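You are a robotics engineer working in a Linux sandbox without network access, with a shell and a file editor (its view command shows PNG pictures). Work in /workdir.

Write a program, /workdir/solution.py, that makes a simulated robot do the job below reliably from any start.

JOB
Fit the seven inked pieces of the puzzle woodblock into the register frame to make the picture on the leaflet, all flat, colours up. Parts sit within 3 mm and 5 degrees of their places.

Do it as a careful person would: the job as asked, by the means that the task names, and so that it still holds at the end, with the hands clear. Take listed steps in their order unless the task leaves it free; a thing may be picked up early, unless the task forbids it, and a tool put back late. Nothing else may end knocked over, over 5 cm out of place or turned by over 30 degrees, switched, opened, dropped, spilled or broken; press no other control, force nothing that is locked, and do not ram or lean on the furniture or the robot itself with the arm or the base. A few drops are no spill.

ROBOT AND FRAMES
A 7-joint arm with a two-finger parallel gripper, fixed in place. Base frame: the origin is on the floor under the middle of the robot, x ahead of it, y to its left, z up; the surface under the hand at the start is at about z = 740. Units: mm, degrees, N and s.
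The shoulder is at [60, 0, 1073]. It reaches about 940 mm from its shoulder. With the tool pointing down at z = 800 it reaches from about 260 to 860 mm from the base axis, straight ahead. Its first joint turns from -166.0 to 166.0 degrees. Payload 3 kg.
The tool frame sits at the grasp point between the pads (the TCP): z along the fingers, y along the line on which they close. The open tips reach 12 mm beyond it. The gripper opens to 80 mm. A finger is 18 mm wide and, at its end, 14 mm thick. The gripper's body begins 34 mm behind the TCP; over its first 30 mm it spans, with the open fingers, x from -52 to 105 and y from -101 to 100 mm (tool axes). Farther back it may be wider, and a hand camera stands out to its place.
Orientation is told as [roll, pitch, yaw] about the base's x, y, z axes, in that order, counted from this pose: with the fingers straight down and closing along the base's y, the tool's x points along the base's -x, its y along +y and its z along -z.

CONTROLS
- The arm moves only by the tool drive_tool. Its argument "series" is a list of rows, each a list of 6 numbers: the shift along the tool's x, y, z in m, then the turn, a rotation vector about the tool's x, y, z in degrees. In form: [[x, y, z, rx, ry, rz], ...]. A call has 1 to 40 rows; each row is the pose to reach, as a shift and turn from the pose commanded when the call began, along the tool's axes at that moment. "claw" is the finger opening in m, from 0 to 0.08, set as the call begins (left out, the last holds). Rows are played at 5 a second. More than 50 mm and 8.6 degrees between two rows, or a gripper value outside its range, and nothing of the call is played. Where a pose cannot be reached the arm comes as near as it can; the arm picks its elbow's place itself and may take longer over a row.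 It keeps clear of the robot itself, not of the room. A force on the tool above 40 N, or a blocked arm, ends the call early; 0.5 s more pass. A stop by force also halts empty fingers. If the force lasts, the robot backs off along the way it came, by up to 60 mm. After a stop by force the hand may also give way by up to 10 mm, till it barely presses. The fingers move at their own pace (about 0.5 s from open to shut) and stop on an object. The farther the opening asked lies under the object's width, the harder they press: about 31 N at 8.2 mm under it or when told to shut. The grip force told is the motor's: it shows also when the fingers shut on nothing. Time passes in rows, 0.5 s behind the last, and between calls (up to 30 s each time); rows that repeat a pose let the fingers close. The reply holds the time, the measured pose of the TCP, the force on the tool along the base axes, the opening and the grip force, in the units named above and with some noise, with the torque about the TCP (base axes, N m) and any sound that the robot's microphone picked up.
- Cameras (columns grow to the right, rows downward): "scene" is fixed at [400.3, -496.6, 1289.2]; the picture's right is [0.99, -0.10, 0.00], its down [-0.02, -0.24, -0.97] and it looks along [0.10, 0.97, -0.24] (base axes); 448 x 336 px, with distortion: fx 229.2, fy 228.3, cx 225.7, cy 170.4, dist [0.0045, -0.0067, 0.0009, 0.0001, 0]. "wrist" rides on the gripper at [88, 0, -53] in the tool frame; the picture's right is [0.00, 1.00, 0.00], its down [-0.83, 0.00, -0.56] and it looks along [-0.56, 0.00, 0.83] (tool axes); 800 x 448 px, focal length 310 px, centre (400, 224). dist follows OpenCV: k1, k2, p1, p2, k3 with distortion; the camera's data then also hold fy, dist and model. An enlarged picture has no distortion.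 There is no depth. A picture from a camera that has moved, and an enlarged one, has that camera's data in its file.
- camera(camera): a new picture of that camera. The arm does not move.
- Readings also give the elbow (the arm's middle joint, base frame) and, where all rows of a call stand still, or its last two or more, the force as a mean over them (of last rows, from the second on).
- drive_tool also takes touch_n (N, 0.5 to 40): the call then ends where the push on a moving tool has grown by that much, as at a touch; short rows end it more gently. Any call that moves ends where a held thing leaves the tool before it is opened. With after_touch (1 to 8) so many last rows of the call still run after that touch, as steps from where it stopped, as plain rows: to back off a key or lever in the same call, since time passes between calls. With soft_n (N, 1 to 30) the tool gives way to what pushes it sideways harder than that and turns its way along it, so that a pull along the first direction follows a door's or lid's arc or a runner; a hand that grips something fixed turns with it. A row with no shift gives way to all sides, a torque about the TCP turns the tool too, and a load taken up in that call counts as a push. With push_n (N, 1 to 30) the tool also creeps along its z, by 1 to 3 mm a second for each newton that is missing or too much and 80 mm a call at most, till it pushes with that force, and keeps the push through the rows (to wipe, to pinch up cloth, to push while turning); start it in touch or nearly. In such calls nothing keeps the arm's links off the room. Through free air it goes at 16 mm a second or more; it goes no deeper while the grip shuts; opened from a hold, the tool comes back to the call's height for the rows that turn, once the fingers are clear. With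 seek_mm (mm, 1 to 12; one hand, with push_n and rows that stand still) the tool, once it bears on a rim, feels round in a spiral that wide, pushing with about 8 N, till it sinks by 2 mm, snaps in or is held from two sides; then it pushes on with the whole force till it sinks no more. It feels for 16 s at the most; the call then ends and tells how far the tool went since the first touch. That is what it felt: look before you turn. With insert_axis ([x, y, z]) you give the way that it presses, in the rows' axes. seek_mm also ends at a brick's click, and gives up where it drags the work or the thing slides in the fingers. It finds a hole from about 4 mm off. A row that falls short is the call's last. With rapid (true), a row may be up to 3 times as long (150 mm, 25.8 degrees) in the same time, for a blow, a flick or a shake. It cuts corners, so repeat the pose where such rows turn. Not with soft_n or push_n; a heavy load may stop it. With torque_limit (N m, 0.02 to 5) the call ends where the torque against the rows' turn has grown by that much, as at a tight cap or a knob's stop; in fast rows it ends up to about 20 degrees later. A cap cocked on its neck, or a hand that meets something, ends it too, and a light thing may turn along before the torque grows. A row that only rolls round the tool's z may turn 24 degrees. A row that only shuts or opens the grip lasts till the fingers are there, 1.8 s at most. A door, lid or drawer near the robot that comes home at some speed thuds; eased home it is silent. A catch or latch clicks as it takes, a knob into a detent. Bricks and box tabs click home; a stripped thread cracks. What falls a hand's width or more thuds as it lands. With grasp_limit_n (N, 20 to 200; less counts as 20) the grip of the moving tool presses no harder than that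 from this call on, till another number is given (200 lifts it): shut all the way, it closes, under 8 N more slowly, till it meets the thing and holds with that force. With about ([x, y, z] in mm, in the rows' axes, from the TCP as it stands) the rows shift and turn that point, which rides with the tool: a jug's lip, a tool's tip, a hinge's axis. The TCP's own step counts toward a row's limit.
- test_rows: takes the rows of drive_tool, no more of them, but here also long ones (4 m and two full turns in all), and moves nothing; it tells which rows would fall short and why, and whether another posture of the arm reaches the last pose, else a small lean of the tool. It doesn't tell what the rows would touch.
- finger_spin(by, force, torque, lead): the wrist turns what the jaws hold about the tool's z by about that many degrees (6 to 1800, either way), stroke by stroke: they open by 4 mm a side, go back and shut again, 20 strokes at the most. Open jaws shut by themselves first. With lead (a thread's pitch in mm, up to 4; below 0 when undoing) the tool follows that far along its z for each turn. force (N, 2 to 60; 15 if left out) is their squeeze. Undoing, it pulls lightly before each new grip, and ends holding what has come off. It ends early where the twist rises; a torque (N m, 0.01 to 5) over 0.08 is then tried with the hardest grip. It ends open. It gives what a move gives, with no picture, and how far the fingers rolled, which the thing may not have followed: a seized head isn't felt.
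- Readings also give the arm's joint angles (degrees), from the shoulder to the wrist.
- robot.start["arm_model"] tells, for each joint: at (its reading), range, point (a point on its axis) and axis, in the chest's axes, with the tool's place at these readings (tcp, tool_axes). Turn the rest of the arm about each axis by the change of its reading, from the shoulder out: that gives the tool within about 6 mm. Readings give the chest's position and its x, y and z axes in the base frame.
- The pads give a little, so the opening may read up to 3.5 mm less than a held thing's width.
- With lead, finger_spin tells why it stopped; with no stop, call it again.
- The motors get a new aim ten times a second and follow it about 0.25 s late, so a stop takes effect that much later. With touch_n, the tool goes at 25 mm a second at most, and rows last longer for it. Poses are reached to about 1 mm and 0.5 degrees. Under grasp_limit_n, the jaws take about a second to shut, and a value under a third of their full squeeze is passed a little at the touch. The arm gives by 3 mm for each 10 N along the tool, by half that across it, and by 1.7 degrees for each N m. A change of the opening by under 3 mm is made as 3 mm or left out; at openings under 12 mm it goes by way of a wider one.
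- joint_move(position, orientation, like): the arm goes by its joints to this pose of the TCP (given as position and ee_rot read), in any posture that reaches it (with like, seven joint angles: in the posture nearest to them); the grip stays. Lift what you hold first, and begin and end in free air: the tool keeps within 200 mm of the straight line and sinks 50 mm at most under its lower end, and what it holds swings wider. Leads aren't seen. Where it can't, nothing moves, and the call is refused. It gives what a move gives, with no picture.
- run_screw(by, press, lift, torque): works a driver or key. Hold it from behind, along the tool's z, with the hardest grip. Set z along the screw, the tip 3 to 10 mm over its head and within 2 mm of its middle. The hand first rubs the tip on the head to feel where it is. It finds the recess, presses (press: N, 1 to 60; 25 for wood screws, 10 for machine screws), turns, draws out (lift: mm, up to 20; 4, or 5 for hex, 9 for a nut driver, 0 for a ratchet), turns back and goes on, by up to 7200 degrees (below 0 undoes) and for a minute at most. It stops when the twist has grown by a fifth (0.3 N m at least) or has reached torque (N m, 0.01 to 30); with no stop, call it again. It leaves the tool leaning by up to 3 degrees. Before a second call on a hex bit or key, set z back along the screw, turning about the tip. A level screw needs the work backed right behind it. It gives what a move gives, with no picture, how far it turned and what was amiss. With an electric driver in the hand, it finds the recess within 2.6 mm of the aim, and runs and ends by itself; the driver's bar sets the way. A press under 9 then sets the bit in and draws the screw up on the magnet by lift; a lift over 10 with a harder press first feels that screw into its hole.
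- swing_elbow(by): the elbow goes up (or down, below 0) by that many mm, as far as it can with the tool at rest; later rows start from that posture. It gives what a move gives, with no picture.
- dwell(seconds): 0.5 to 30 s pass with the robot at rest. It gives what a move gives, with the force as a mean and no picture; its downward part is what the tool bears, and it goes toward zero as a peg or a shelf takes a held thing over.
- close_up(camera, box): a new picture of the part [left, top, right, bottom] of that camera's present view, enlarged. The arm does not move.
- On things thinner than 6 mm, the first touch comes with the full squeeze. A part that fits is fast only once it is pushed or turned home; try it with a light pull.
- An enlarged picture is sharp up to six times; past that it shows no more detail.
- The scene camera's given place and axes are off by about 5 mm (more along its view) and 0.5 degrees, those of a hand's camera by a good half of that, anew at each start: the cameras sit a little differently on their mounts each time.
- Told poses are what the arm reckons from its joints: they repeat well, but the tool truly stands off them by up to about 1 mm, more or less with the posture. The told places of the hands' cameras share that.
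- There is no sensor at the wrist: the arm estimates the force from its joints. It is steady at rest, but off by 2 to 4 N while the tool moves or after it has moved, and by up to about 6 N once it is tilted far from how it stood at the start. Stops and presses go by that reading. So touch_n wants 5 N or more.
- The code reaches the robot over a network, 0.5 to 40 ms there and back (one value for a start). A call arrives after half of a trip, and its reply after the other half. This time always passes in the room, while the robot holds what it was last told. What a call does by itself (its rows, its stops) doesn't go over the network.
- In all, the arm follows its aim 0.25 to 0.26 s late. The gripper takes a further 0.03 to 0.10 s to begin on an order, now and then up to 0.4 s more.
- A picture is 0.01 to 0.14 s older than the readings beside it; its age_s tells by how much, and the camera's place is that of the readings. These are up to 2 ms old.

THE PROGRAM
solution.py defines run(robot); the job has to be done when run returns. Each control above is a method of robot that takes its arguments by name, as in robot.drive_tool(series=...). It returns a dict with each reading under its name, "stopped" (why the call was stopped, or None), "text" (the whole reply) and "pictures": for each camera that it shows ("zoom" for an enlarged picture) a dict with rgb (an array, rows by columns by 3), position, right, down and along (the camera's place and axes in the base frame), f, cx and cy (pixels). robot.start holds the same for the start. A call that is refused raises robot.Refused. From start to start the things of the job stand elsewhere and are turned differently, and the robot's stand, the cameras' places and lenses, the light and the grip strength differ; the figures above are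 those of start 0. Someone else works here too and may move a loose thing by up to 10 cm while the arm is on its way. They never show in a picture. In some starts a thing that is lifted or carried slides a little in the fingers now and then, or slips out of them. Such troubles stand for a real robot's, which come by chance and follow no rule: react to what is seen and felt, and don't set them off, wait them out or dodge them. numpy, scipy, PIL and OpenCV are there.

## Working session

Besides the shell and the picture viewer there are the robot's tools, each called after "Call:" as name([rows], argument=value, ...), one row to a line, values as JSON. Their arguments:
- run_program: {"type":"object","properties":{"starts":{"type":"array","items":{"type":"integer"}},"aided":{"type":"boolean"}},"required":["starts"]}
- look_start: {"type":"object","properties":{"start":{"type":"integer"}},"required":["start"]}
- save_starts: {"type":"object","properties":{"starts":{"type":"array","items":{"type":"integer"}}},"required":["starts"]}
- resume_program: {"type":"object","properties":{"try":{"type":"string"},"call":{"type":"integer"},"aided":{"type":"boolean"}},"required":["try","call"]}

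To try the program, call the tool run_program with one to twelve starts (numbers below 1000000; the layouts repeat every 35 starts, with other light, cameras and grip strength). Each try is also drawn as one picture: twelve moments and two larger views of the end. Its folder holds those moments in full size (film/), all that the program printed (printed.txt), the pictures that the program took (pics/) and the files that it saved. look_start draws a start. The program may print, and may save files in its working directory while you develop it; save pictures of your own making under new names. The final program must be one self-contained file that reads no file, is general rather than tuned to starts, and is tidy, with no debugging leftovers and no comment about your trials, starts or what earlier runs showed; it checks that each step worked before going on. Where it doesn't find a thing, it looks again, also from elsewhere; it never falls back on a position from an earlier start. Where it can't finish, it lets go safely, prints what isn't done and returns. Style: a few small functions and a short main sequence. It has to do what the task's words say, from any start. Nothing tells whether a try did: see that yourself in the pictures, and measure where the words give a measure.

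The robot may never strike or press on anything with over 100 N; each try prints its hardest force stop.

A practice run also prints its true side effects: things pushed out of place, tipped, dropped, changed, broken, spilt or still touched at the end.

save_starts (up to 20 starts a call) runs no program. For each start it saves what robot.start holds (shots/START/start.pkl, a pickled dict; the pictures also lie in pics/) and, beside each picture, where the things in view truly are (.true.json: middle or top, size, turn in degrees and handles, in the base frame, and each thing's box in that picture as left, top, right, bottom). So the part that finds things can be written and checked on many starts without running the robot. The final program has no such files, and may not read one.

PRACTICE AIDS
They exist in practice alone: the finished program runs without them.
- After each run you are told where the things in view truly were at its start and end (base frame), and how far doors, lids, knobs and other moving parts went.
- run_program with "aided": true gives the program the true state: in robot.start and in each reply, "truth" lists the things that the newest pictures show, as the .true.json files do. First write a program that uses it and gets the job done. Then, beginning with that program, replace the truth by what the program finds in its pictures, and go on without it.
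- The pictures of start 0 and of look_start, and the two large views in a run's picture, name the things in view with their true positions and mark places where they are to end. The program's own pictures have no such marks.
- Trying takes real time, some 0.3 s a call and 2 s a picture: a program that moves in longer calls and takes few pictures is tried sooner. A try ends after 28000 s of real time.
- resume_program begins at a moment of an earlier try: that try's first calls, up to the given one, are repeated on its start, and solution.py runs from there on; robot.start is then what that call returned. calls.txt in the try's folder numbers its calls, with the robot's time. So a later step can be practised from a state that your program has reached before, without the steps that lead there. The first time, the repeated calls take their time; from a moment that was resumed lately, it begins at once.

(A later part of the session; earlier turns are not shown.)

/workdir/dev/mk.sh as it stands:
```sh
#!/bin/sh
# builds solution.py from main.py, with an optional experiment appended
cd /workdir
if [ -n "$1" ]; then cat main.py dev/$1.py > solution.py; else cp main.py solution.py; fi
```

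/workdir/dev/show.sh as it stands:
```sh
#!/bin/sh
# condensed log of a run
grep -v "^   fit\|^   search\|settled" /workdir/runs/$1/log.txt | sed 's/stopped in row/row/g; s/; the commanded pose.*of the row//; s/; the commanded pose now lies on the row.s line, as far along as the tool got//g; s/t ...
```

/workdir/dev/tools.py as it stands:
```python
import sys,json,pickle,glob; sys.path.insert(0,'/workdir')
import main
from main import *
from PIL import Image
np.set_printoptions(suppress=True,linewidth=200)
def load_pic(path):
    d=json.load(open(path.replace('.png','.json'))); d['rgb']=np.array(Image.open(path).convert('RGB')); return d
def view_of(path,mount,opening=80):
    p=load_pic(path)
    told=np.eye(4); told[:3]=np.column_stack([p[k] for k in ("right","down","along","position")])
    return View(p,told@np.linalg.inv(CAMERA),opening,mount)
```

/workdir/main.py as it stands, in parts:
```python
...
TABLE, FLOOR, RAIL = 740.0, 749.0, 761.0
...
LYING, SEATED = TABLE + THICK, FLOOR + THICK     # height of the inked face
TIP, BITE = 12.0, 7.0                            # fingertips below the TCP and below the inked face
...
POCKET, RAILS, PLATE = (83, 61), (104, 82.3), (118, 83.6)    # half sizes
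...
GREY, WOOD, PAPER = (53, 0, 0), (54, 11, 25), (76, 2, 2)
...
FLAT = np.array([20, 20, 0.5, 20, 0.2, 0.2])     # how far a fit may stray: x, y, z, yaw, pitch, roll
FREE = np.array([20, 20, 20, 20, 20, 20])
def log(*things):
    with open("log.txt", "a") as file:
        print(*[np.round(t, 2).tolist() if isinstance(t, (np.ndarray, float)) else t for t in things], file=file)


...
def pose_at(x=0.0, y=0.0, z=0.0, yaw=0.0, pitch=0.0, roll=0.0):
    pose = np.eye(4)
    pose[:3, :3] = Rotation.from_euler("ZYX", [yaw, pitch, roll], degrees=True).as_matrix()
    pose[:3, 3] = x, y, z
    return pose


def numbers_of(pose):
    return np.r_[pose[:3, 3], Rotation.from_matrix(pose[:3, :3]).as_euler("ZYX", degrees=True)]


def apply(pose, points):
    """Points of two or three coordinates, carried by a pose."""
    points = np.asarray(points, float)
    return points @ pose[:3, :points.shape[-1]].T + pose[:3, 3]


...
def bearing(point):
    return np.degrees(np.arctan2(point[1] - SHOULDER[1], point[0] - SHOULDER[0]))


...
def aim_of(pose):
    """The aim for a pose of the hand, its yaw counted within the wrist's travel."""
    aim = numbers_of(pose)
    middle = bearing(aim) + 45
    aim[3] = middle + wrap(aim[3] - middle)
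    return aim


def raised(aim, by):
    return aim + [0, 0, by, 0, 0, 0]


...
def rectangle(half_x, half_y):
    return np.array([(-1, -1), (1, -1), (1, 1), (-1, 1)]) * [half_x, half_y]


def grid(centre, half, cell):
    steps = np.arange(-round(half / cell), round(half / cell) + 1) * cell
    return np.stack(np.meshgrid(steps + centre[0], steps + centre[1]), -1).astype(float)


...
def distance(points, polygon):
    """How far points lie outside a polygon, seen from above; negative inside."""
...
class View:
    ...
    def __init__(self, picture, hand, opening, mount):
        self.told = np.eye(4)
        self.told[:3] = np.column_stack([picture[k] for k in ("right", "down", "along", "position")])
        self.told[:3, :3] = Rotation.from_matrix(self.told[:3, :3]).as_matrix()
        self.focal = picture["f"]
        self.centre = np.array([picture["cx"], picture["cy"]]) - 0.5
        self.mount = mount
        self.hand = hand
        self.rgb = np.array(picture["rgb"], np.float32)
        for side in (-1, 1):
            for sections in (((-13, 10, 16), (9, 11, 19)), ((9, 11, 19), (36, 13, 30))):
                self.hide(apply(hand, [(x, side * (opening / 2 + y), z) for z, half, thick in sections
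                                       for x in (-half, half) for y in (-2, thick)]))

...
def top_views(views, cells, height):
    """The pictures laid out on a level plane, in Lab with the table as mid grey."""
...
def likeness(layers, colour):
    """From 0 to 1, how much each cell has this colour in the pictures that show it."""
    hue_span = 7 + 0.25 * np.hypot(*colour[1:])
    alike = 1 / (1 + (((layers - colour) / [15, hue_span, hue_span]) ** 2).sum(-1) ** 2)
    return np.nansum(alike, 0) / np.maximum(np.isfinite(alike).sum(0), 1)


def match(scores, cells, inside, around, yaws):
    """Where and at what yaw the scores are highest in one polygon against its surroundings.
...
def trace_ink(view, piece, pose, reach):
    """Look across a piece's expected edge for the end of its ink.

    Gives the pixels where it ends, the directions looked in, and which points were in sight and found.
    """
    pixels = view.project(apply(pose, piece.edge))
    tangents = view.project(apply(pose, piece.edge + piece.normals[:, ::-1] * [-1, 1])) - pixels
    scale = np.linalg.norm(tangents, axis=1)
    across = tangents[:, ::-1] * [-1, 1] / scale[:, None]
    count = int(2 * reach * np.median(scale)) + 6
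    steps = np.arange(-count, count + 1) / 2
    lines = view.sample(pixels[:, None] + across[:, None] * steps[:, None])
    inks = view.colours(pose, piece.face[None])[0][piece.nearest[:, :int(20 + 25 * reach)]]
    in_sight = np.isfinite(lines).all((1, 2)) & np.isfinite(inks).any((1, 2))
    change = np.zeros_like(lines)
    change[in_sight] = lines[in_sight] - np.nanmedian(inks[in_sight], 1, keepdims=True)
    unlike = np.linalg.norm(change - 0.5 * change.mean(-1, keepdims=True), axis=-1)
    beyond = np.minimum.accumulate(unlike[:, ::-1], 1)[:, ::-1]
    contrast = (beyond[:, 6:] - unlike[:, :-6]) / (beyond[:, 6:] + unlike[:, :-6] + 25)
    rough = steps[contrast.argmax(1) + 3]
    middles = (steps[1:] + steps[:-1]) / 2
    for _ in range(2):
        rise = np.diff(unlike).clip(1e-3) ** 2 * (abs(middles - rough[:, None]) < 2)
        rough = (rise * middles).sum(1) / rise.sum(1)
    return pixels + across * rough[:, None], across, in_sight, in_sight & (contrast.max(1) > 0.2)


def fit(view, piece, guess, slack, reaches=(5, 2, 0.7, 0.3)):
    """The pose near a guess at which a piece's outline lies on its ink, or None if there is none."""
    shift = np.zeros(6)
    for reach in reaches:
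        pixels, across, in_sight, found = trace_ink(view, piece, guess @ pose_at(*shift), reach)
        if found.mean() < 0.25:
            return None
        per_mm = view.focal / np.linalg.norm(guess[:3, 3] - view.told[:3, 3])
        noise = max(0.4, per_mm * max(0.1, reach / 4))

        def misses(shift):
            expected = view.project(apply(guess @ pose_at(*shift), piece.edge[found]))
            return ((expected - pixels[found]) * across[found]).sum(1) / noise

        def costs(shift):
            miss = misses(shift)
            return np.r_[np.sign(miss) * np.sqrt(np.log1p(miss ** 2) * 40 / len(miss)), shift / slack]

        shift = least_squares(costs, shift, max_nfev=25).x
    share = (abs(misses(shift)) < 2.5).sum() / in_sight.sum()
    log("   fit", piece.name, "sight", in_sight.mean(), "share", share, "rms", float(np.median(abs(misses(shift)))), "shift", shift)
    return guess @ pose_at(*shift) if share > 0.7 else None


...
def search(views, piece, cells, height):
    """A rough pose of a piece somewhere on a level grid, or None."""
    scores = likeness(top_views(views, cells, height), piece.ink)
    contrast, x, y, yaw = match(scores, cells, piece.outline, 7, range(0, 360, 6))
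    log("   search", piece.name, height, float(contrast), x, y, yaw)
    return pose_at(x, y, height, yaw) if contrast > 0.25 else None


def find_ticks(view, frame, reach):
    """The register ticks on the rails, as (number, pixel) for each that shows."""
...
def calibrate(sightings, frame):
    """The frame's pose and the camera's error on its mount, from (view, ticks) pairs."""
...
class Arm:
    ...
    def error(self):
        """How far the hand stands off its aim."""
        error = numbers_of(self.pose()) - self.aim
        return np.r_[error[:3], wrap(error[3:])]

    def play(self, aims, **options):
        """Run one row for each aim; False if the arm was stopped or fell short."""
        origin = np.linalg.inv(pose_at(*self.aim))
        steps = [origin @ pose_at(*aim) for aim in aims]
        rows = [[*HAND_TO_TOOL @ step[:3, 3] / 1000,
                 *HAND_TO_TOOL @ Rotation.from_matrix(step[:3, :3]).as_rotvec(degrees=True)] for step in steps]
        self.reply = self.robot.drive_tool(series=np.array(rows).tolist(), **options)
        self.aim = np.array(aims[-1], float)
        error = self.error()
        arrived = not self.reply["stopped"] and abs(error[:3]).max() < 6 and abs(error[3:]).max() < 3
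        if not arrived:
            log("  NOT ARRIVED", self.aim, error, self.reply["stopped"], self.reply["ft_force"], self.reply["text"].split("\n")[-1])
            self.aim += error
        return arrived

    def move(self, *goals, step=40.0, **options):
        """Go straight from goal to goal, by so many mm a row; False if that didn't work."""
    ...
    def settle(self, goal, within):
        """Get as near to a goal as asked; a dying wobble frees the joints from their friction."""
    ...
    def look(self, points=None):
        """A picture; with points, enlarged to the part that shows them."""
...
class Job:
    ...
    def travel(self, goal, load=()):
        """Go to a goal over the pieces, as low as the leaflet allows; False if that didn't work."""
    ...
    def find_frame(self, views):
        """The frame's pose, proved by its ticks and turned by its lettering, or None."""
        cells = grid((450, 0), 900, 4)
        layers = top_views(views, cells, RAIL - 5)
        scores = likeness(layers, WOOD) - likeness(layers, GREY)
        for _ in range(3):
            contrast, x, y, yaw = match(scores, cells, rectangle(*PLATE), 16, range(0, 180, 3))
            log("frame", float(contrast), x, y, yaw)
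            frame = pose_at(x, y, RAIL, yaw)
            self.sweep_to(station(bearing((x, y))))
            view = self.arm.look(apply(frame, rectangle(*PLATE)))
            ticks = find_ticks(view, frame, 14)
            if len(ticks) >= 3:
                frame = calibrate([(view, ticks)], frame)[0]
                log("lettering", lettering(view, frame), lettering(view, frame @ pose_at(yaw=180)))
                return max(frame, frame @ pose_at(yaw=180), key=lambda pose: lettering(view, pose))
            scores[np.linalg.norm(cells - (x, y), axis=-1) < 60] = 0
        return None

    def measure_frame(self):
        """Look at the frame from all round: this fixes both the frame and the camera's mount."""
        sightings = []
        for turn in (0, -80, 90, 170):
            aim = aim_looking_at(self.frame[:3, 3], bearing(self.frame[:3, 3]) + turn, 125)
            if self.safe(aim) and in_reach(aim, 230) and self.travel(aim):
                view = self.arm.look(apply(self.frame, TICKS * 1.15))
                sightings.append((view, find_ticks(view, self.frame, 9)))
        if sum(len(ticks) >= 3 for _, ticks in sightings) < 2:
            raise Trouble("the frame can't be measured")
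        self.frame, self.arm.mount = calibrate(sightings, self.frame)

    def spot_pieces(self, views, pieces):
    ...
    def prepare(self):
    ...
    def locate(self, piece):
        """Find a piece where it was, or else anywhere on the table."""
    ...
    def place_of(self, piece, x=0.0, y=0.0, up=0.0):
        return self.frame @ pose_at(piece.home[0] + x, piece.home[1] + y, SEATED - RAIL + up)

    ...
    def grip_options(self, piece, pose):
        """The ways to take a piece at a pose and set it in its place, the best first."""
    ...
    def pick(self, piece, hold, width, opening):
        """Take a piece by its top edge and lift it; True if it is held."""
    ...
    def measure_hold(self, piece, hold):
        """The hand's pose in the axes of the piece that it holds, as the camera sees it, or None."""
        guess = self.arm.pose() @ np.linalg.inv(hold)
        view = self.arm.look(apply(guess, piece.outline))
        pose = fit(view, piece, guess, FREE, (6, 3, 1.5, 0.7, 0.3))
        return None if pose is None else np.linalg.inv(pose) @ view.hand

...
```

```bash
cd /workdir && dev/show.sh 012_start3 150 | grep -v "elbow now\|ELBOW\|  grip" | head -120
```

```text
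frame 0.9 582.0 -104.0 84
calibrate [-7.36, -3.5, -0.05, -0.07, 0.15, 1.11, -2.65, -0.01, -0.01, -0.0] rms 0.04 0.07
lettering 0.0 0.18
leaflet 0.98 0.0 222.5 0.0
calibrate [2.44, -4.43, -0.03, -0.13, -3.14, -1.96, -4.8, -0.03, -0.16, 0.04] rms 0.11 0.22
FRAME [580.05, -113.65, 760.92, -96.2, 0.0, 0.0] LEAFLET [805.96, -135.23, 740.0, -96.07, 0.0, 0.0]
LOCATED sea [663.79, -414.56, 762.98, 98.79, -0.01, -0.1] offset [286.17, 159.87, -9.04, -165.0, -0.01, -0.1] t 57.6 [313.1, -92.1, 1259.1]
  pick sea True 24.8 25.3 21.1 [-0.14, -0.27, 0.2, 0.04, -0.15, 0.0]
  hold [-19.98, -3.41, 5.0, 0.17, -0.15, -1.89]
  entry [0.0, 0.0] 99.0
   lower True [0.25, 0.25, 0.18, 0.03, -0.15, -0.11] [0.1, 1.3, 1.4] [534.8, -92.3, 795.3]
   lower True [0.25, 0.15, 0.38, 0.03, -0.35, -0.01] [1.2, 0.6, 2.5] [534.8, -92.4, 777.9]
LOCATED sea [536.48, -112.79, 772.38, -96.28, 0.0, 0.1] offset [-0.07, 0.7, 0.36, -0.08, 0.0, 0.1] t 93.0 [152.0, -17.1, 1386.0]
LOCATED hull [753.81, 126.37, 763.18, 69.55, -0.01, -0.01] offset [-230.31, 169.0, -8.84, 165.76, -0.01, -0.01] t 97.0 [296.9, 57.8, 1291.1]
  pick hull True 22.7 23.3 20.5 [-0.04, 0.11, -0.24, 0.0, 0.03, 0.15]
  hold [0.82, -0.81, 3.91, 0.17, 0.54, 0.43]
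  entry [-0.4, 2.4] 1.88
   lower True [0.16, -0.09, 0.27, -0.26, 0.06, 0.07] [0.0, 0.2, 1.6] [562.6, -85.0, 794.3]
   lower True [0.08, -0.15, -0.1, -0.26, 0.06, 0.07] [-1.3, 0.5, 2.1] [560.1, -85.2, 785.5]
LOCATED hull [564.64, -85.49, 772.4, -97.44, -0.0, 0.04] offset [0.75, 3.84, 0.38, -1.24, -0.0, 0.04] t 134.5 [168.1, -6.0, 1380.9]
  drag hull [564.96, -84.6, 784.4, -9.51, 0.0, 0.0] [26.96, -22.32, 0.0]
  NOT ARRIVED [564.96, -84.6, 778.4, -9.51, 0.0, 0.0] [-0.06, 0.1, 6.3, -0.09, 0.0, 0.2] row 5: TOUCH [-0.7, 0.9, 1.9] row 5: TOUCH
  dragged [592.4, -106.8, 784.3] [-3.1, 3.0, 8.2] [289.1, -0.1, 1306.0]
LOCATED hull [590.67, -106.47, 771.98, -97.24, 0.01, -0.0] offset [18.8, 31.99, -0.04, -1.03, 0.01, -0.0] t 146.7 [195.8, -5.0, 1369.9]
  pick hull True 22.7 23.3 20.6 [-0.09, -0.48, -0.42, 0.01, -0.02, 0.22]
  hold [1.56, -0.97, 3.98, 0.09, 0.39, 0.65]
  entry [-0.2, 2.4] 1.89
   lower True [0.62, 0.03, -0.2, -0.19, -0.09, -0.05] [-1.5, 1.0, 2.0] [562.8, -85.8, 793.9]
   lower True [0.63, 0.56, -0.49, -0.09, -0.09, -0.05] [-0.3, 1.4, 1.2] [560.4, -85.2, 785.2]
LOCATED hull [561.79, -84.79, 772.5, -97.18, 0.01, 0.11] offset [0.36, 0.93, 0.48, -0.98, 0.01, 0.11] t 181.8 [170.1, -5.0, 1381.1]
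LOCATED sail [403.42, -206.85, 763.94, -81.32, -0.11, 0.1] offset [137.06, -182.89, -8.08, 14.88, -0.11, 0.1] t 185.2 [58.0, -45.9, 1396.2]
  pick sail True 70.6 71.2 21.2 [0.34, -0.28, -0.17, 0.31, 0.09, 0.09]
  hold [8.16, 7.17, 4.48, -0.19, 1.1, -0.43]
  entry [0.4, 2.4] 1.06
   lower True [0.15, -0.3, 0.0, -0.11, -0.1, -0.07] [-0.9, 0.8, 1.2] [608.8, -100.2, 794.6]
   lower False [-0.25, 0.4, 2.43, -0.11, -0.2, 0.23] [-2.4, 0.7, 6.8] [608.4, -99.5, 788.3]
LOCATED sail [597.4, -91.6, 776.76, -96.24, -0.24, 8.68] offset [1.52, -2.5, 4.74, -0.04, -0.24, 8.68] t 226.9 [198.0, -6.0, 1368.9]
LOCATED headland [583.02, 87.67, 763.27, 107.84, -0.03, -0.07] offset [-250.96, -9.49, -8.75, -155.96, -0.03, -0.07] t 231.6 [189.0, 28.0, 1371.9]
  pick headland True 28.3 28.8 20.8 [0.32, -0.26, -0.0, -0.07, 0.01, 0.03]
  hold [-10.28, -2.55, 7.14, 6.23, 2.16, 0.2]
  entry [2.2, 2.0] 2.08
   lower True [0.34, -0.45, -0.16, 0.07, 0.04, -0.1] [-0.3, 2.0, 1.3] [566.0, -155.2, 797.1]
   lower True [0.39, -0.15, 0.16, 0.07, 0.04, -0.1] [0.5, 0.1, 1.1] [564.3, -152.5, 785.9]
LOCATED headland [567.73, -162.32, 772.35, -98.52, 0.01, 0.06] offset [-0.78, 2.32, 0.33, -2.31, 0.01, 0.06] t 269.7 [182.9, -27.1, 1374.8]
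LOCATED sky [727.56, -17.36, 763.63, 47.54, -0.02, -0.15] offset [-144.27, 100.96, -8.39, 143.74, -0.02, -0.15] t 273.3 [279.0, 7.9, 1315.1]
  pick sky True 22.0 22.4 20.6 [-0.47, -0.05, 0.04, -0.12, 0.2, 0.01]
  hold [10.62, 13.7, 4.42, 0.44, 0.74, 0.41]
  entry [-1.2, 2.4] -0.21
   lower False [0.42, -0.92, 2.07, 0.07, 0.36, -0.01] [-1.3, -0.1, 6.1] [627.0, -161.9, 796.6]
  hold [10.86, 13.84, 3.95, 0.31, -2.27, 1.03]
  entry [-1.2, 2.4] -0.21
   lower False [0.31, -0.67, 2.63, 0.19, 0.27, -0.03] [0.0, -1.2, 5.3] [627.0, -161.9, 796.7]
  hold [11.03, 14.04, 3.38, 0.08, -5.03, 1.38]
  entry [-1.2, 2.4] -0.21
   lower False [0.03, -0.67, 2.6, 0.02, 0.23, -0.08] [0.2, 0.8, 6.0] [626.9, -162.1, 796.1]
  hold [10.45, 13.89, 3.23, 0.01, -7.97, 1.6]
  entry [-1.2, 2.4] -0.21
   lower False [0.51, -0.47, 2.35, 0.19, 0.37, 0.0] [0.4, -1.6, 5.9] [627.3, -161.3, 795.7]
  NOT ARRIVED [724.17, 0.35, 768.06, 47.52, 0.0, -0.01] [-0.27, -0.95, 3.74, 0.08, -0.3, -0.09] row 12: TOUCH [0.9, 1.1, 0.9] row 12: TOUCH
LOCATED sky [724.23, -18.63, 763.72, 46.95, -0.02, -0.15] offset [-142.66, 97.79, -8.3, 143.15, -0.02, -0.15] t 333.2 [279.0, -40.0, 1311.9]
  pick sky True 22.0 22.4 20.5 [-0.55, 0.5, 1.03, 0.05, 0.07, 0.01]
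  hold [10.75, 13.99, 5.52, 0.09, 0.46, 0.27]
  entry [-1.0, 2.4] -0.35
   lower False [0.27, -0.55, 1.96, -0.08, 0.24, 0.03] [0.0, 0.1, 4.7] [627.1, -161.9, 797.6]
  hold [10.74, 14.08, 5.05, 0.02, -2.38, 0.9]
  entry [-1.0, 2.4] -0.35
   lower False [-0.03, -0.56, 1.93, 0.09, 0.38, -0.0] [-0.8, -1.5, 5.4] [626.9, -161.9, 797.1]
  hold [10.66, 13.9, 4.82, -0.02, -5.45, 1.51]
  entry [-1.0, 2.4] -0.35
   lower False [0.54, -0.25, 2.56, 0.02, 0.15, -0.11] [-0.8, -0.6, 5.3] [627.3, -161.5, 797.5]
  hold [10.24, 13.74, 4.38, -0.21, -7.56, 2.32]
  entry [-1.0, 2.4] -0.35
   lower False [0.46, -0.49, 2.3, 0.02, 0.26, -0.12] [1.1, -1.5, 4.9] [627.1, -161.3, 796.8]
  NOT ARRIVED [721.25, -0.8, 767.87, 46.95, 0.03, -0.01] [0.05, -0.3, 4.23, -0.05, -0.23, 0.11] row 12: TOUCH [-0.2, 0.9, -1.3] row 12: TOUCH
LOCATED sky [724.54, -20.64, 763.66, 48.29, -0.01, -0.14] offset [-140.69, 98.32, -8.36, 144.5, -0.01, -0.14] t 404.4 [276.9, -42.7, 1313.2]
  pick sky True 22.0 22.4 20.6 [-0.29, -0.05, 0.67, -0.17, 0.03, 0.02]
  hold [10.52, 14.27, 5.92, 0.11, -0.02, -0.06]
  entry [-0.2, 2.4] -0.79
   lower True [0.05, -0.36, -0.04, -0.3, 0.02, -0.24] [-0.4, 1.1, 1.9] [627.1, -162.3, 796.0]
  NOT ARRIVED [627.05, -161.94, 778.44, -96.1, -0.02, -0.06] [-0.05, -0.26, 10.76, -0.3, 0.02, -0.34] row 8: TOUCH [-2.8, 2.2, 4.6] row 8: TOUCH
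   lower False [0.0, 0.0, 0.0, 0.0, 0.0, 0.0] [-2.8, 2.2, 4.6] [627.0, -162.2, 789.2]
LOCATED sky [611.73, -149.63, 772.65, -95.82, 0.03, 0.17] offset [-0.26, 0.1, 0.64, 0.39, 0.03, 0.17] t 435.9 [206.3, -42.8, 1362.0]
LOCATED sun [506.8, -377.81, 763.76, -173.01, 0.1, 0.1] offset [227.73, -64.73, -8.26, -76.81, 0.1, 0.1] t 439.4 [197.0, -99.0, 1351.9]
  pick sun True 35.1 35.8 21.3 [0.4, -0.62, 0.38, -0.12, 0.06, -0.2]
  hold [-1.49, 0.81, 5.02, -172.75, 1.06, -0.2]
  entry [-0.2, 1.4] -0.69
  NOT ARRIVED [598.14, -156.97, 795.14, 91.04, 1.06, -0.2] [-0.34, -0.73, 4.66, 0.16, 0.04, 0.1] row 8: TOUCH [0.3, 0.5, -0.2] row 8: TOUCH
   lower False [0.0, 0.0, 0.0, 0.0, 0.0, 0.0] [0.3, 0.5, -0.2] [597.8, -157.7, 799.8]
  hold [-1.36, 1.08, 5.09, -172.95, 2.54, 0.03]
  entry [-0.6, 1.4] -0.63
  NOT ARRIVED [598.43, -156.72, 795.21, 90.84, 2.54, 0.03] [-0.63, -0.48, 4.19, 0.06, -0.04, -0.03] row 8: TOUCH [-0.7, 1.3, 1.9] row 8: TOUCH
   lower False [0.0, 0.0, 0.0, 0.0, 0.0, 0.0] [-0.7, 1.3, 1.9] [597.8, -157.2, 799.4]
  hold [-1.46, 0.94, 4.87, -173.11, 3.41, 0.16]
  entry [-0.4, 1.6] -0.47
  NOT ARRIVED [598.48, -156.84, 794.99, 90.68, 3.41, 0.16] [-0.08, -0.26, 4.71, 0.02, -0.01, 0.14] row 7: TOUCH [0.3, 0.3, 1.3] row 7: TOUCH
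   lower False [0.0, 0.0, 0.0, 0.0, 0.0, 0.0] [0.3, 0.3, 1.3] [598.4, -157.1, 799.7]
  hold [-1.6, 0.63, 4.9, -173.23, 3.63, 0.35]
  entry [-0.6, 1.6] -0.43
  NOT ARRIVED [598.21, -156.47, 795.02, 90.57, 3.63, 0.35] [0.09, -0.63, 4.48, 0.03, 0.07, 0.05] row 8: TOUCH [-0.9, 0.6, 0.1] row 8: TOUCH
   lower False [0.0, 0.0, 0.0, 0.0, 0.0, 0.0] [-0.9, 0.6, 0.1] [598.3, -157.1, 799.5]
  NOT ARRIVED [507.4, -378.88, 768.12, 13.92, -0.06, -0.0] [0.9, -0.42, 0.98, 0.18, -0.14, -0.2] row 12: TOUCH [-0.6, 1.2, 3.0] row 12: TOUCH
LOCATED sun [508.3, -378.88, 763.78, -172.67, 0.13, 0.12] offset [228.64, -63.11, -8.24, -76.47, 0.13, 0.12] t 516.1 [196.9, -98.9, 1352.9]
  pick sun True 35.1 35.8 21.1 [0.35, 0.14, 0.41, 0.21, 0.25, 0.11]
  hold [-1.42, 0.9, 5.04, -172.76, 1.22, 0.2]
  entry [-0.2, 1.6] -0.53
  NOT ARRIVED [598.41, -157.07, 795.16, 91.03, 1.22, 0.2] [-0.01, 0.07, 4.64, 0.07, 0.18, 0.1] row 7: TOUCH [-1.1, 1.0, 1.0] row 7: TOUCH
   lower False [0.0, 0.0, 0.0, 0.0, 0.0, 0.0] [-1.1, 1.0, 1.0] [598.4, -157.0, 799.8]
  hold [-1.62, 0.94, 5.31, -172.45, 1.54, 0.28]
  entry [-0.4, 1.6] -0.48
  NOT ARRIVED [598.5, -156.67, 795.43, 91.35, 1.54, 0.28] [0.1, -0.33, 4.47, 0.05, 0.06, 0.02] row 8: TOUCH [-0.9, 0.8, 1.1] row 8: TOUCH
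   lower False [0.0, 0.0, 0.0, 0.0, 0.0, 0.0] [-0.9, 0.8, 1.1] [598.6, -157.0, 799.9]
  hold [-1.64, 0.91, 4.67, -172.81, 2.57, 0.3]
  entry [-0.4, 1.6] -0.47
  NOT ARRIVED [598.47, -156.65, 794.79, 90.99, 2.57, 0.3] [0.03, -0.05, 5.01, 0.11, 0.03, 0.2] row 7: TOUCH [0.4, 0.6, 0.5] row 7: TOUCH
   lower False [0.0, 0.0, 0.0, 0.0, 0.0, 0.0] [0.4, 0.6, 0.5] [598.5, -156.7, 799.8]
  hold [-2.27, 0.88, 4.7, -172.94, 3.06, 0.28]
  entry [-0.4, 1.6] -0.49
  NOT ARRIVED [598.51, -156.02, 794.82, 90.86, 3.06, 0.28] [-0.51, -0.48, 4.58, -0.16, 0.04, -0.08] row 7: TOUCH [-0.9, 1.1, -0.9] row 7: TOUCH
   lower False [0.0, 0.0, 0.0, 0.0, 0.0, 0.0] [-0.9, 1.1, -0.9] [598.0, -156.5, 799.4]
LOCATED sun [509.27, -378.18, 763.94, -171.9, 0.11, 0.11] offset [227.83, -62.23, -8.08, -75.7, 0.11, 0.11] t 589.2 [199.0, -98.0, 1352.0]
```

```bash
cd /workdir/dev && cat > t1.py <<'E'
from tools import *
main.log=lambda *a:None
fs=sorted(glob.glob('/workdir/runs/012_start25/pics/*wrist.png'))[1:7]
views=[view_of(f,np.eye(4)) for f in fs]
cells = grid((450, 0), 900, 4)
layers = top_views(views, cells, RAIL - 5)
scores = likeness(layers, WOOD) - likeness(layers, GREY)
for P in ((120.5,85.3),(118,83.6),(118.3,83.6)):
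    print(match(scores, cells, rectangle(*P), 16, range(0, 180, 3)))
    patch=grid((0,0),np.linalg.norm(P)+16,4); d=distance(patch,rectangle(*P)); print(patch.shape,(d<0).sum())
E
python3 t1.py
```

```text
(np.float32(1.0810828), np.float64(610.0), np.float64(-76.0), 90)
(83, 83, 2) 2623
(np.float32(0.8886137), np.float64(586.0), np.float64(-32.0), 0)
(81, 81, 2) 2419
(np.float32(0.88293195), np.float64(586.0), np.float64(-32.0), 0)
(81, 81, 2) 2419
```

```bash
cd /workdir && cat > dev/exp_release.py <<'E'


def run(robot):
    job = Job(robot)
    job.prepare()
    arm = job.arm
    piece = job.pieces[1]
    job.locate(piece)
    cost, grip, hold0, width, opening = job.grip_options(piece, piece.pose)[0]
    job.pick(piece, hold0, width, opening)
    place = job.place_of(piece, 20, 25)
    job.travel(aim_of(job.place_of(piece, 20, 25, 25) @ hold0), [(0, 0, -30)])
    for up, extra in [(8.2, 6)] * 4 + [(8.2, 2.5)] * 4 + [(8.2, 20)] * 3 + [(5, 6)] * 3 + [(3, 6)] * 3 + [(0.5, 6)] * 3:
        hold = job.measure_hold(piece, hold0)
        arm.settle(aim_of(job.place_of(piece, 20, 25, up) @ hold), 0.4)
        view = arm.look(apply(place, piece.outline * 1.2))
        before = fit(view, piece, job.place_of(piece, 20, 25, up), FREE)
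        arm.grip(width + extra)
        arm.play([arm.aim] * 2)
        view = arm.look(apply(place, piece.outline * 1.2))
        after = fit(view, piece, place, FREE)
        log("TRIAL", up, extra, numbers_of(np.linalg.inv(before) @ after), arm.reply["grip_width"])
        arm.grip(width + 12)
        x, y, z, yaw = numbers_of(after)[:4]
        take = aim_of(pose_at(x, y, SEATED, yaw) @ hold0)
        arm.move(take, step=3)
        arm.grip(0)
        arm.move(raised(take, 15), step=5)
E
python3 - <<'E'
s=open('/workdir/main.py').read()
s=s.replace("match(scores, cells, rectangle(*PLATE), 16, range(0, 180, 3))","match(scores, cells, rectangle(*PLATE) * 1.02, 16, range(0, 180, 3))")
open('/workdir/main.py','w').write(s)
E
dev/mk.sh exp_release
cd dev; cat >> t1.py <<'E'
im=np.clip((scores[::-1]+1)*127,0,255).astype(np.uint8)
cv2.imwrite('/tmp/s.png',cv2.resize(im[120:340,140:400],None,fx=4,fy=4,interpolation=cv2.INTER_NEAREST))
for P in ((120.5,85.3),(118,83.6)):
  for yaw in (0,87,90,93): print(P,match(scores, cells, rectangle(*P), 16, [yaw]))
E
python3 t1.py
```

```text
(np.float32(1.0810828), np.float64(610.0), np.float64(-76.0), 90)
(83, 83, 2) 2623
(np.float32(0.8886137), np.float64(586.0), np.float64(-32.0), 0)
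(81, 81, 2) 2419
(np.float32(0.88293195), np.float64(586.0), np.float64(-32.0), 0)
(81, 81, 2) 2419
(120.5, 85.3) (np.float32(0.8610354), np.float64(586.0), np.float64(-32.0), 0)
(120.5, 85.3) (np.float32(1.0328611), np.float64(610.0), np.float64(-76.0), 87)
(120.5, 85.3) (np.float32(1.0810828), np.float64(610.0), np.float64(-76.0), 90)
(120.5, 85.3) (np.float32(1.0750518), np.float64(614.0), np.float64(-76.0), 93)
(118, 83.6) (np.float32(0.8886137), np.float64(586.0), np.float64(-32.0), 0)
(118, 83.6) (np.float32(0.8212239), np.float64(614.0), np.float64(-80.0), 87)
(118, 83.6) (np.float32(0.8369308), np.float64(614.0), np.float64(-80.0), 90)
(118, 83.6) (np.float32(0.8404306), np.float64(614.0), np.float64(-72.0), 93)
```

Call:
run_program(starts=[3])

```text
start 3: the program crashed; ended at 73 s after 42 calls; force stops 0; side effects: pz hull is still touched; picture: runs/013_start3/film.png
truly, at the start (base frame, mm): sea piece middle [661.0, -418.0, 752.0], turned 99.0 degrees; hull piece middle [754.0, 126.0, 752.0], turned 70.0 degrees; sail piece middle [411.0, -203.0, 752.0], turned -81.0 degrees; headland piece middle [581.0, 81.0, 752.0], turned 108.0 degrees; sun piece middle [507.0, -378.0, 752.0], turned -173.0 degrees; sky piece middle [738.0, -21.0, 752.0], turned 48.0 degrees; cloud piece middle [719.0, 239.0, 752.0], turned 141.0 degrees
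truly, at the end (base frame, mm): sea piece middle [661.0, -418.0, 752.0], turned 99.0 degrees; hull piece middle [583.0, -106.0, 786.0], turned -96.0 degrees; sail piece middle [411.0, -203.0, 752.0], turned -81.0 degrees; headland piece middle [581.0, 81.0, 752.0], turned 108.0 degrees; sun piece middle [507.0, -378.0, 752.0], turned -173.0 degrees; sky piece middle [738.0, -21.0, 752.0], turned 48.0 degrees; leaflet middle [897.0, -146.0, 873.0], turned -96.0 degrees
Traceback (most recent call last):
  File "solution.py", line 888, in run
    arm.settle(aim_of(job.place_of(piece, 20, 25, up) @ hold), 0.4)
                      ~~~~~~~~~~~~~~~~~~~~~~~~~~~~~~~~^~~~~~
ValueError: matmul: Input operand 1 does not have enough dimensions (has 0, gufunc core with signature (n?,k),(k,m?)->(n?,m?) requires 1)
```

```bash
cd /workdir && tail -5 runs/013_start3/log.txt; ls runs/013_start3/pics | tail -4; python3 - <<'E'
from PIL import Image
import glob
f=sorted(glob.glob('/workdir/runs/013_start3/pics/*zoom.png'))[-1]
im=Image.new('RGB',(1840,880)); im.paste(Image.open('/tmp/s.png'),(0,0)); im.paste(Image.open(f),(1040,0)); im.save('/tmp/m.png')
E
```

```text
   fit hull sight 1.0 share 1.0 rms 0.29 shift [-0.26, -0.04, -0.75, 0.03, -0.17, -0.03]
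   settled 0 [0.13, 0.69, -0.15, -0.02, 0.07, -0.07]
  pick hull True 22.7 23.3 21.1 [-0.07, 0.29, 0.35, -0.02, 0.17, -0.07]
  ELBOW [280.9, 55.0, 1307.0] [582.74, -106.71, 802.01, -96.21, 0.0, 0.0]
  elbow now [270.9, -11.0, 1322.0] [0.16, 0.11, 0.09, 0.31, 0.1, 0.0]
043_zoom.json
043_zoom.png
052_zoom.json
052_zoom.png
```

View /tmp/m.png

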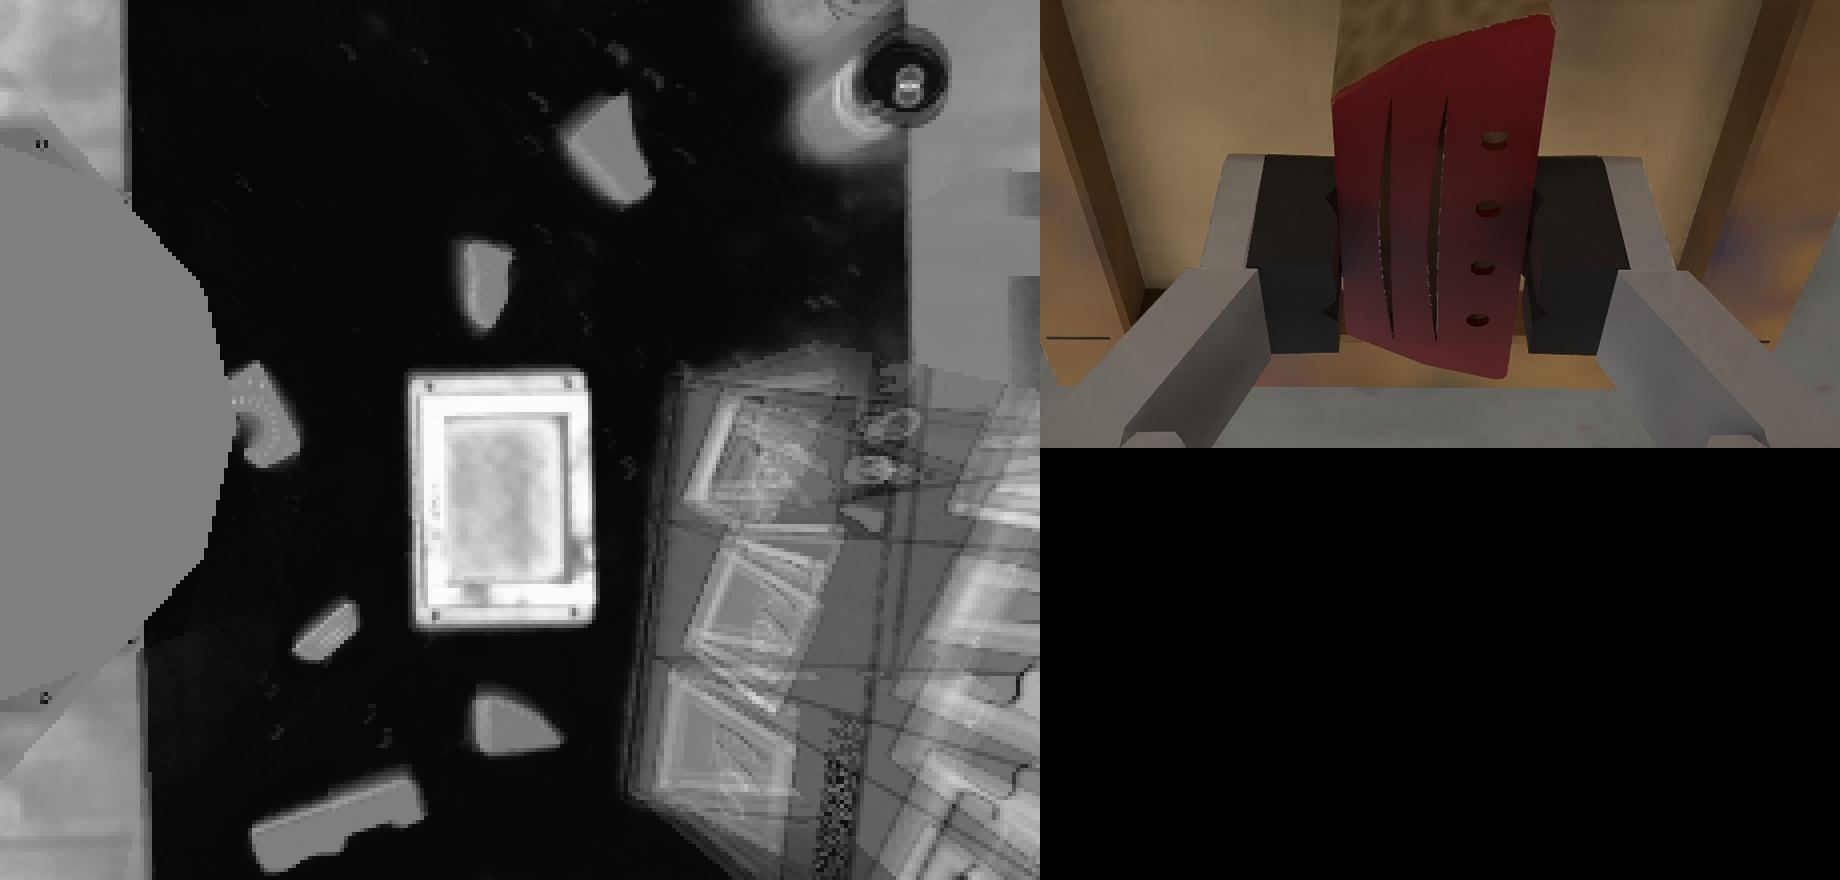

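```bash
cd /workdir && python3 - <<'E'
s=open('main.py').read()
def rep(a,b):
    global s
    assert s.count(a)==1,a
    s=s.replace(a,b)
rep("(118, 83.6)","(124, 87.5)")
rep('''    in_sight = np.isfinite(lines).all((1, 2)) & np.isfinite(inks).any((1, 2))
    change = np.zeros_like(lines)
''','''    in_sight = np.isfinite(lines[:, count - 6:count + 7]).all((1, 2)) & np.isfinite(inks).any((1, 2))
    change = np.zeros_like(lines)
''')
rep('''    beyond = np.minimum.accumulate(unlike[:, ::-1], 1)[:, ::-1]
    contrast = (beyond[:, 6:] - unlike[:, :-6]) / (beyond[:, 6:] + unlike[:, :-6] + 25)
''','''    beyond = np.fmin.accumulate(unlike[:, ::-1], 1)[:, ::-1]
    contrast = np.nan_to_num((beyond[:, 6:] - unlike[:, :-6]) / (beyond[:, 6:] + unlike[:, :-6] + 25))
''')
rep("rise = np.diff(unlike).clip(1e-3) ** 2","rise = np.fmax(np.diff(unlike), 1e-3) ** 2")
rep("        if found.mean() < 0.25:\n","        if found.mean() < 0.2:\n            log('   fit', piece.name, 'too little', found.mean(), reach)\n")
rep("for x in (-half, half) for y in (-2, thick)]))","for x in (-half, half) for y in (-0.5, thick)]))")
rep('''        self.frame, self.arm.mount = calibrate(sightings, self.frame)
''','''        self.frame = calibrate(sightings, self.frame)[0]
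        self.frame, self.arm.mount = calibrate([(view, find_ticks(view, self.frame, 3)) for view, _ in sightings], self.frame)
''')
open('main.py','w').write(s)
E
dev/mk.sh exp_release
```

```text
(no output)
```

Call:
run_program(starts=[3])

```text
start 3: the program crashed; ended at 99 s after 66 calls; force stops 0; side effects: pz hull is still touched; picture: runs/014_start3/film.png
truly, at the start (base frame, mm): sea piece middle [661.0, -418.0, 752.0], turned 99.0 degrees; hull piece middle [754.0, 126.0, 752.0], turned 70.0 degrees; sail piece middle [411.0, -203.0, 752.0], turned -81.0 degrees; headland piece middle [581.0, 81.0, 752.0], turned 108.0 degrees; sun piece middle [507.0, -378.0, 752.0], turned -173.0 degrees; sky piece middle [738.0, -21.0, 752.0], turned 48.0 degrees; cloud piece middle [719.0, 239.0, 752.0], turned 141.0 degrees
truly, at the end (base frame, mm): sea piece middle [661.0, -418.0, 752.0], turned 99.0 degrees; hull piece middle [580.0, -106.0, 776.0], turned -86.0 degrees; sail piece middle [411.0, -203.0, 752.0], turned -81.0 degrees; headland piece middle [581.0, 81.0, 752.0], turned 108.0 degrees; sun piece middle [507.0, -378.0, 752.0], turned -173.0 degrees; sky piece middle [738.0, -21.0, 752.0], turned 48.0 degrees; leaflet middle [897.0, -146.0, 873.0], turned -96.0 degrees
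Traceback (most recent call last):
  File "solution.py", line 890, in run
    arm.settle(aim_of(job.place_of(piece, 20, 25, up) @ hold), 0.4)
                      ~~~~~~~~~~~~~~~~~~~~~~~~~~~~~~~~^~~~~~
ValueError: matmul: Input operand 1 does not have enough dimensions (has 0, gufunc core with signature (n?,k),(k,m?)->(n?,m?) requires 1)
```

```bash
cd /workdir && grep "TRIAL\|frame\|calib" runs/014_start3/log.txt; grep "fit hull" runs/014_start3/log.txt | sed -n 5,12p
```

```text
frame 1.26 578.0 -112.0 84
calibrate [0.58, -6.46, -0.05, -0.22, -0.04, 1.07, -2.67, -0.06, -0.12, 0.04] rms 0.04 0.07
calibrate [2.06, -4.21, -0.04, 0.02, -3.21, -2.14, -4.97, -0.03, -0.13, 0.04] rms 0.16 0.4
calibrate [0.01, -0.03, -0.04, 0.0, -3.24, -2.09, -4.89, -0.02, -0.13, 0.06] rms 0.17 0.37
TRIAL 8.2 6 [1.18, 1.2, -8.2, 1.33, -0.96, -0.3] 29.5
TRIAL 8.2 6 [-0.28, -2.21, -8.38, 10.14, -0.96, -0.32] 29.5
   fit hull sight 0.53 share 0.98 rms 0.2 shift [-1.94, -0.14, 0.66, -0.3, -0.73, -0.1]
   fit hull sight 0.51 share 0.95 rms 0.22 shift [0.5, 0.23, -0.33, -0.11, -0.06, 0.28]
   fit hull sight 0.99 share 0.98 rms 0.4 shift [1.69, 1.47, -0.32, 1.22, -1.03, -0.02]
   fit hull sight 0.52 share 0.97 rms 0.21 shift [-0.92, 0.15, 0.05, -0.05, -1.03, 0.15]
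   fit hull sight 0.52 share 0.98 rms 0.26 shift [-0.08, -0.56, 0.06, -0.08, 0.13, 0.14]
   fit hull sight 0.94 share 0.92 rms 0.49 shift [-0.38, -2.74, -0.13, 10.06, -0.85, -0.15]
   fit hull sight 0.51 share 0.67 rms 0.3 shift [-2.14, -0.62, 2.95, -0.52, -1.4, -0.63]
```

```bash
cd /workdir && python3 - <<'E'
s=open('dev/exp_release.py').read()
s=s.replace("        hold = job.measure_hold(piece, hold0)\n","        hold = job.measure_hold(piece, hold0)\n        hold = hold0 if hold is None else hold\n")
s=s.replace("        arm.grip(width + extra)","        before = job.place_of(piece, 20, 25, up) if before is None else before\n        arm.grip(width + extra)")
s=s.replace('        log("TRIAL"','        if after is None:\n            after = fit(view, piece, search([view], piece, grid(place[:2, 3], 60, 1), SEATED), FREE)\n        log("TRIAL"')
s=s.replace("        arm.move(take, step=3)","        arm.move(raised(take, 9), take, step=3)")
open('dev/exp_release.py','w').write(s)
E
dev/mk.sh exp_release
```

```text
(no output)
```

Call:
run_program(starts=[3])

```text
start 3: the program ran to its end; ended at 313 s after 271 calls; force stops 0; side effects: pz hull is still touched; picture: runs/015_start3/film.png
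truly, at the start (base frame, mm): sea piece middle [661.0, -418.0, 752.0], turned 99.0 degrees; hull piece middle [754.0, 126.0, 752.0], turned 70.0 degrees; sail piece middle [411.0, -203.0, 752.0], turned -81.0 degrees; headland piece middle [581.0, 81.0, 752.0], turned 108.0 degrees; sun piece middle [507.0, -378.0, 752.0], turned -173.0 degrees; sky piece middle [738.0, -21.0, 752.0], turned 48.0 degrees; cloud piece middle [719.0, 239.0, 752.0], turned 141.0 degrees
truly, at the end (base frame, mm): sea piece middle [661.0, -418.0, 752.0], turned 99.0 degrees; hull piece middle [583.0, -107.0, 776.0], turned -96.0 degrees; sail piece middle [411.0, -203.0, 752.0], turned -81.0 degrees; headland piece middle [581.0, 81.0, 752.0], turned 108.0 degrees; sun piece middle [507.0, -378.0, 752.0], turned -173.0 degrees; sky piece middle [738.0, -21.0, 752.0], turned 48.0 degrees; leaflet middle [897.0, -146.0, 873.0], turned -96.0 degrees
```

```bash
cd /workdir && grep "TRIAL" runs/015_start3/log.txt
```

```text
TRIAL 8.2 6 [1.93, -0.11, -8.76, 1.35, -0.86, -0.38] 29.5
TRIAL 8.2 6 [1.65, 3.11, -8.08, -5.09, -0.79, -0.01] 29.7
TRIAL 8.2 6 [2.58, -1.24, -8.58, 1.79, -1.04, -0.13] 29.5
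TRIAL 8.2 6 [-0.48, -2.23, -8.55, 6.71, -0.96, -0.01] 29.7
TRIAL 8.2 2.5 [-1.15, 2.43, -8.14, -0.08, -0.8, -0.07] 25.6
TRIAL 8.2 2.5 [2.35, -0.56, -8.32, 1.28, -0.84, -0.18] 25.6
TRIAL 8.2 2.5 [-0.53, -1.94, -8.31, 10.99, -0.91, -0.2] 25.6
TRIAL 8.2 2.5 [9.65, 2.19, -8.35, -0.13, 0.58, 1.14] 25.6
TRIAL 8.2 20 [3.21, -1.45, -8.26, 2.47, -1.01, -0.69] 43.6
TRIAL 8.2 20 [2.65, -0.55, -8.45, 1.74, -1.04, -0.08] 43.7
TRIAL 8.2 20 [-0.01, 2.77, -8.12, -2.94, -1.01, -0.35] 43.6
TRIAL 5 6 [0.53, 2.58, -4.96, -2.73, -1.03, -0.19] 29.5
TRIAL 5 6 [0.17, 2.91, -4.88, -3.34, -0.83, -0.18] 29.5
TRIAL 5 6 [1.01, -0.05, -5.03, -3.3, -0.86, -0.08] 29.5
TRIAL 3 6 [1.28, 0.92, -3.24, 0.46, -0.99, -0.15] 29.5
TRIAL 3 6 [0.01, -0.08, -3.38, 1.63, -1.28, -0.25] 29.5
TRIAL 3 6 [-0.36, 0.13, -3.42, 1.43, -1.5, -0.04] 29.5
TRIAL 0.5 6 [0.3, 0.38, -1.14, -0.29, -0.8, -0.21] 29.5
TRIAL 0.5 6 [0.41, 0.07, -0.3, 0.01, -0.22, 0.14] 29.5
TRIAL 0.5 6 [0.24, 0.34, -0.9, -0.0, -1.0, -0.34] 29.5
```

```bash
cd /workdir
python3 - <<'E'
s=open('main.py').read()
def rep(a,b):
    global s
    assert s.count(a)==1,a
    s=s.replace(a,b)
rep('''self.reply["text"].split("\\n")[-1])
            self.aim += error
''','''self.reply["text"].split("\\n")[-1])
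        if not arrived or abs(error[:3]).max() > 1.8:
            self.aim += error
''')
open('main.py','w').write(s)
E
cat > dev/exp_nudge.py <<'E'


def run(robot):
    job = Job(robot)
    job.prepare()
    arm = job.arm
    for piece, at, opening0 in ((job.pieces[1], (20, -15), 24), (job.pieces[5], (-70, 5), 4)):
        job.locate(piece)
        options = job.grip_options(piece, piece.pose)
        if not options:
            continue
        cost, grip, hold0, width, opening = options[0]
        job.pick(piece, hold0, width, opening)
        place = job.place_of(piece, *at)
        job.travel(aim_of(job.place_of(piece, *at, 25) @ hold0), [(0, 0, -30)])
        arm.move(aim_of(job.place_of(piece, *at, 0.5) @ hold0), step=3)
        arm.grip(width + 10)
        press = pose_at(0, 0, TIP, 90)
        if abs(aim_of(place @ press)[3] - bearing(place[:3, 3]) - 45) > 90:
            press = pose_at(0, 0, TIP, -90)
        arm.move(raised(arm.aim, 20))

        def see():
            arm.move(raised(aim_of(place @ press), 25))
            arm.grip(80)
            view = arm.look(apply(place, piece.outline * 1.3))
            return fit(view, piece, place, FLAT)
        pose = see()
        for opening in (0, opening0):
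            for d in ((2, 0, 0), (-2, 0, 0), (0, 2, 0), (0, -1, 0), (0, 0, 5), (0, 0, -5), (2, 2, 4), (-2, -3, -4)):
                arm.grip(opening)
                start = aim_of(pose @ press)
                arm.move(raised(start, 3))
                arm.play([arm.aim] * 3, push_n=8)
                here = numbers_of(arm.pose())
                arm.move(arm.aim + np.r_[pose[:2, :2] @ d[:2], 0, d[2], 0, 0], step=1, push_n=8)
                went = numbers_of(arm.pose()) - here
                force = arm.reply["ft_force"]
                arm.move(raised(arm.aim, 8))
                after = see()
                log("TRIAL", piece.name, opening, d, "got", numbers_of(np.linalg.inv(pose) @ after)[[0, 1, 3]], "hand", np.r_[went[:2] @ pose[:2, :2], went[3]], here[2] - start[2], force)
                pose = after
E
dev/mk.sh exp_nudge
```

```text
(no output)
```

Call:
run_program(starts=[3,0])

```text
start 3: the program ran to its end; ended at 347 s after 320 calls; force stops 0; side effects: none; picture: runs/016_start3/film.png
truly, at the start (base frame, mm): sea piece middle [661.0, -418.0, 752.0], turned 99.0 degrees; hull piece middle [754.0, 126.0, 752.0], turned 70.0 degrees; sail piece middle [411.0, -203.0, 752.0], turned -81.0 degrees; headland piece middle [581.0, 81.0, 752.0], turned 108.0 degrees; sun piece middle [507.0, -378.0, 752.0], turned -173.0 degrees; sky piece middle [738.0, -21.0, 752.0], turned 48.0 degrees; cloud piece middle [719.0, 239.0, 752.0], turned 141.0 degrees
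truly, at the end (base frame, mm): sea piece middle [661.0, -418.0, 752.0], turned 99.0 degrees; hull piece middle [548.0, -103.0, 761.0], turned -92.0 degrees; sail piece middle [411.0, -203.0, 752.0], turned -81.0 degrees; headland piece middle [581.0, 81.0, 752.0], turned 108.0 degrees; sun piece middle [612.0, -93.0, 761.0], turned -95.0 degrees; sky piece middle [738.0, -21.0, 752.0], turned 48.0 degrees; cloud piece middle [719.0, 239.0, 752.0], turned 141.0 degrees; leaflet middle [897.0, -146.0, 873.0], turned -96.0 degrees

start 0: the program ran to its end; ended at 203 s after 178 calls; force stops 0; side effects: none; picture: runs/016_start0/film.png
truly, at the start (base frame, mm): sea piece middle [519.0, 252.0, 752.0], turned 51.0 degrees; hull piece middle [151.0, 408.0, 752.0], turned -141.0 degrees; sail piece middle [631.0, 380.0, 752.0], turned 50.0 degrees; headland piece middle [141.0, 625.0, 752.0], turned 144.0 degrees; sun piece middle [789.0, 328.0, 752.0], turned -119.0 degrees; sky piece middle [149.0, 786.0, 752.0], turned 144.0 degrees; cloud piece middle [277.0, 690.0, 752.0], turned 74.0 degrees
truly, at the end (base frame, mm): sea piece middle [519.0, 252.0, 752.0], turned 51.0 degrees; hull piece middle [441.0, 472.0, 761.0], turned -37.0 degrees; sail piece middle [631.0, 380.0, 752.0], turned 50.0 degrees; headland piece middle [141.0, 625.0, 752.0], turned 144.0 degrees; sun piece middle [789.0, 328.0, 752.0], turned -119.0 degrees; sky piece middle [149.0, 786.0, 752.0], turned 144.0 degrees; cloud piece middle [277.0, 690.0, 752.0], turned 74.0 degrees; relief ink tin middle [1047.0, 456.0, 775.0], turned -39.0 degrees
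```

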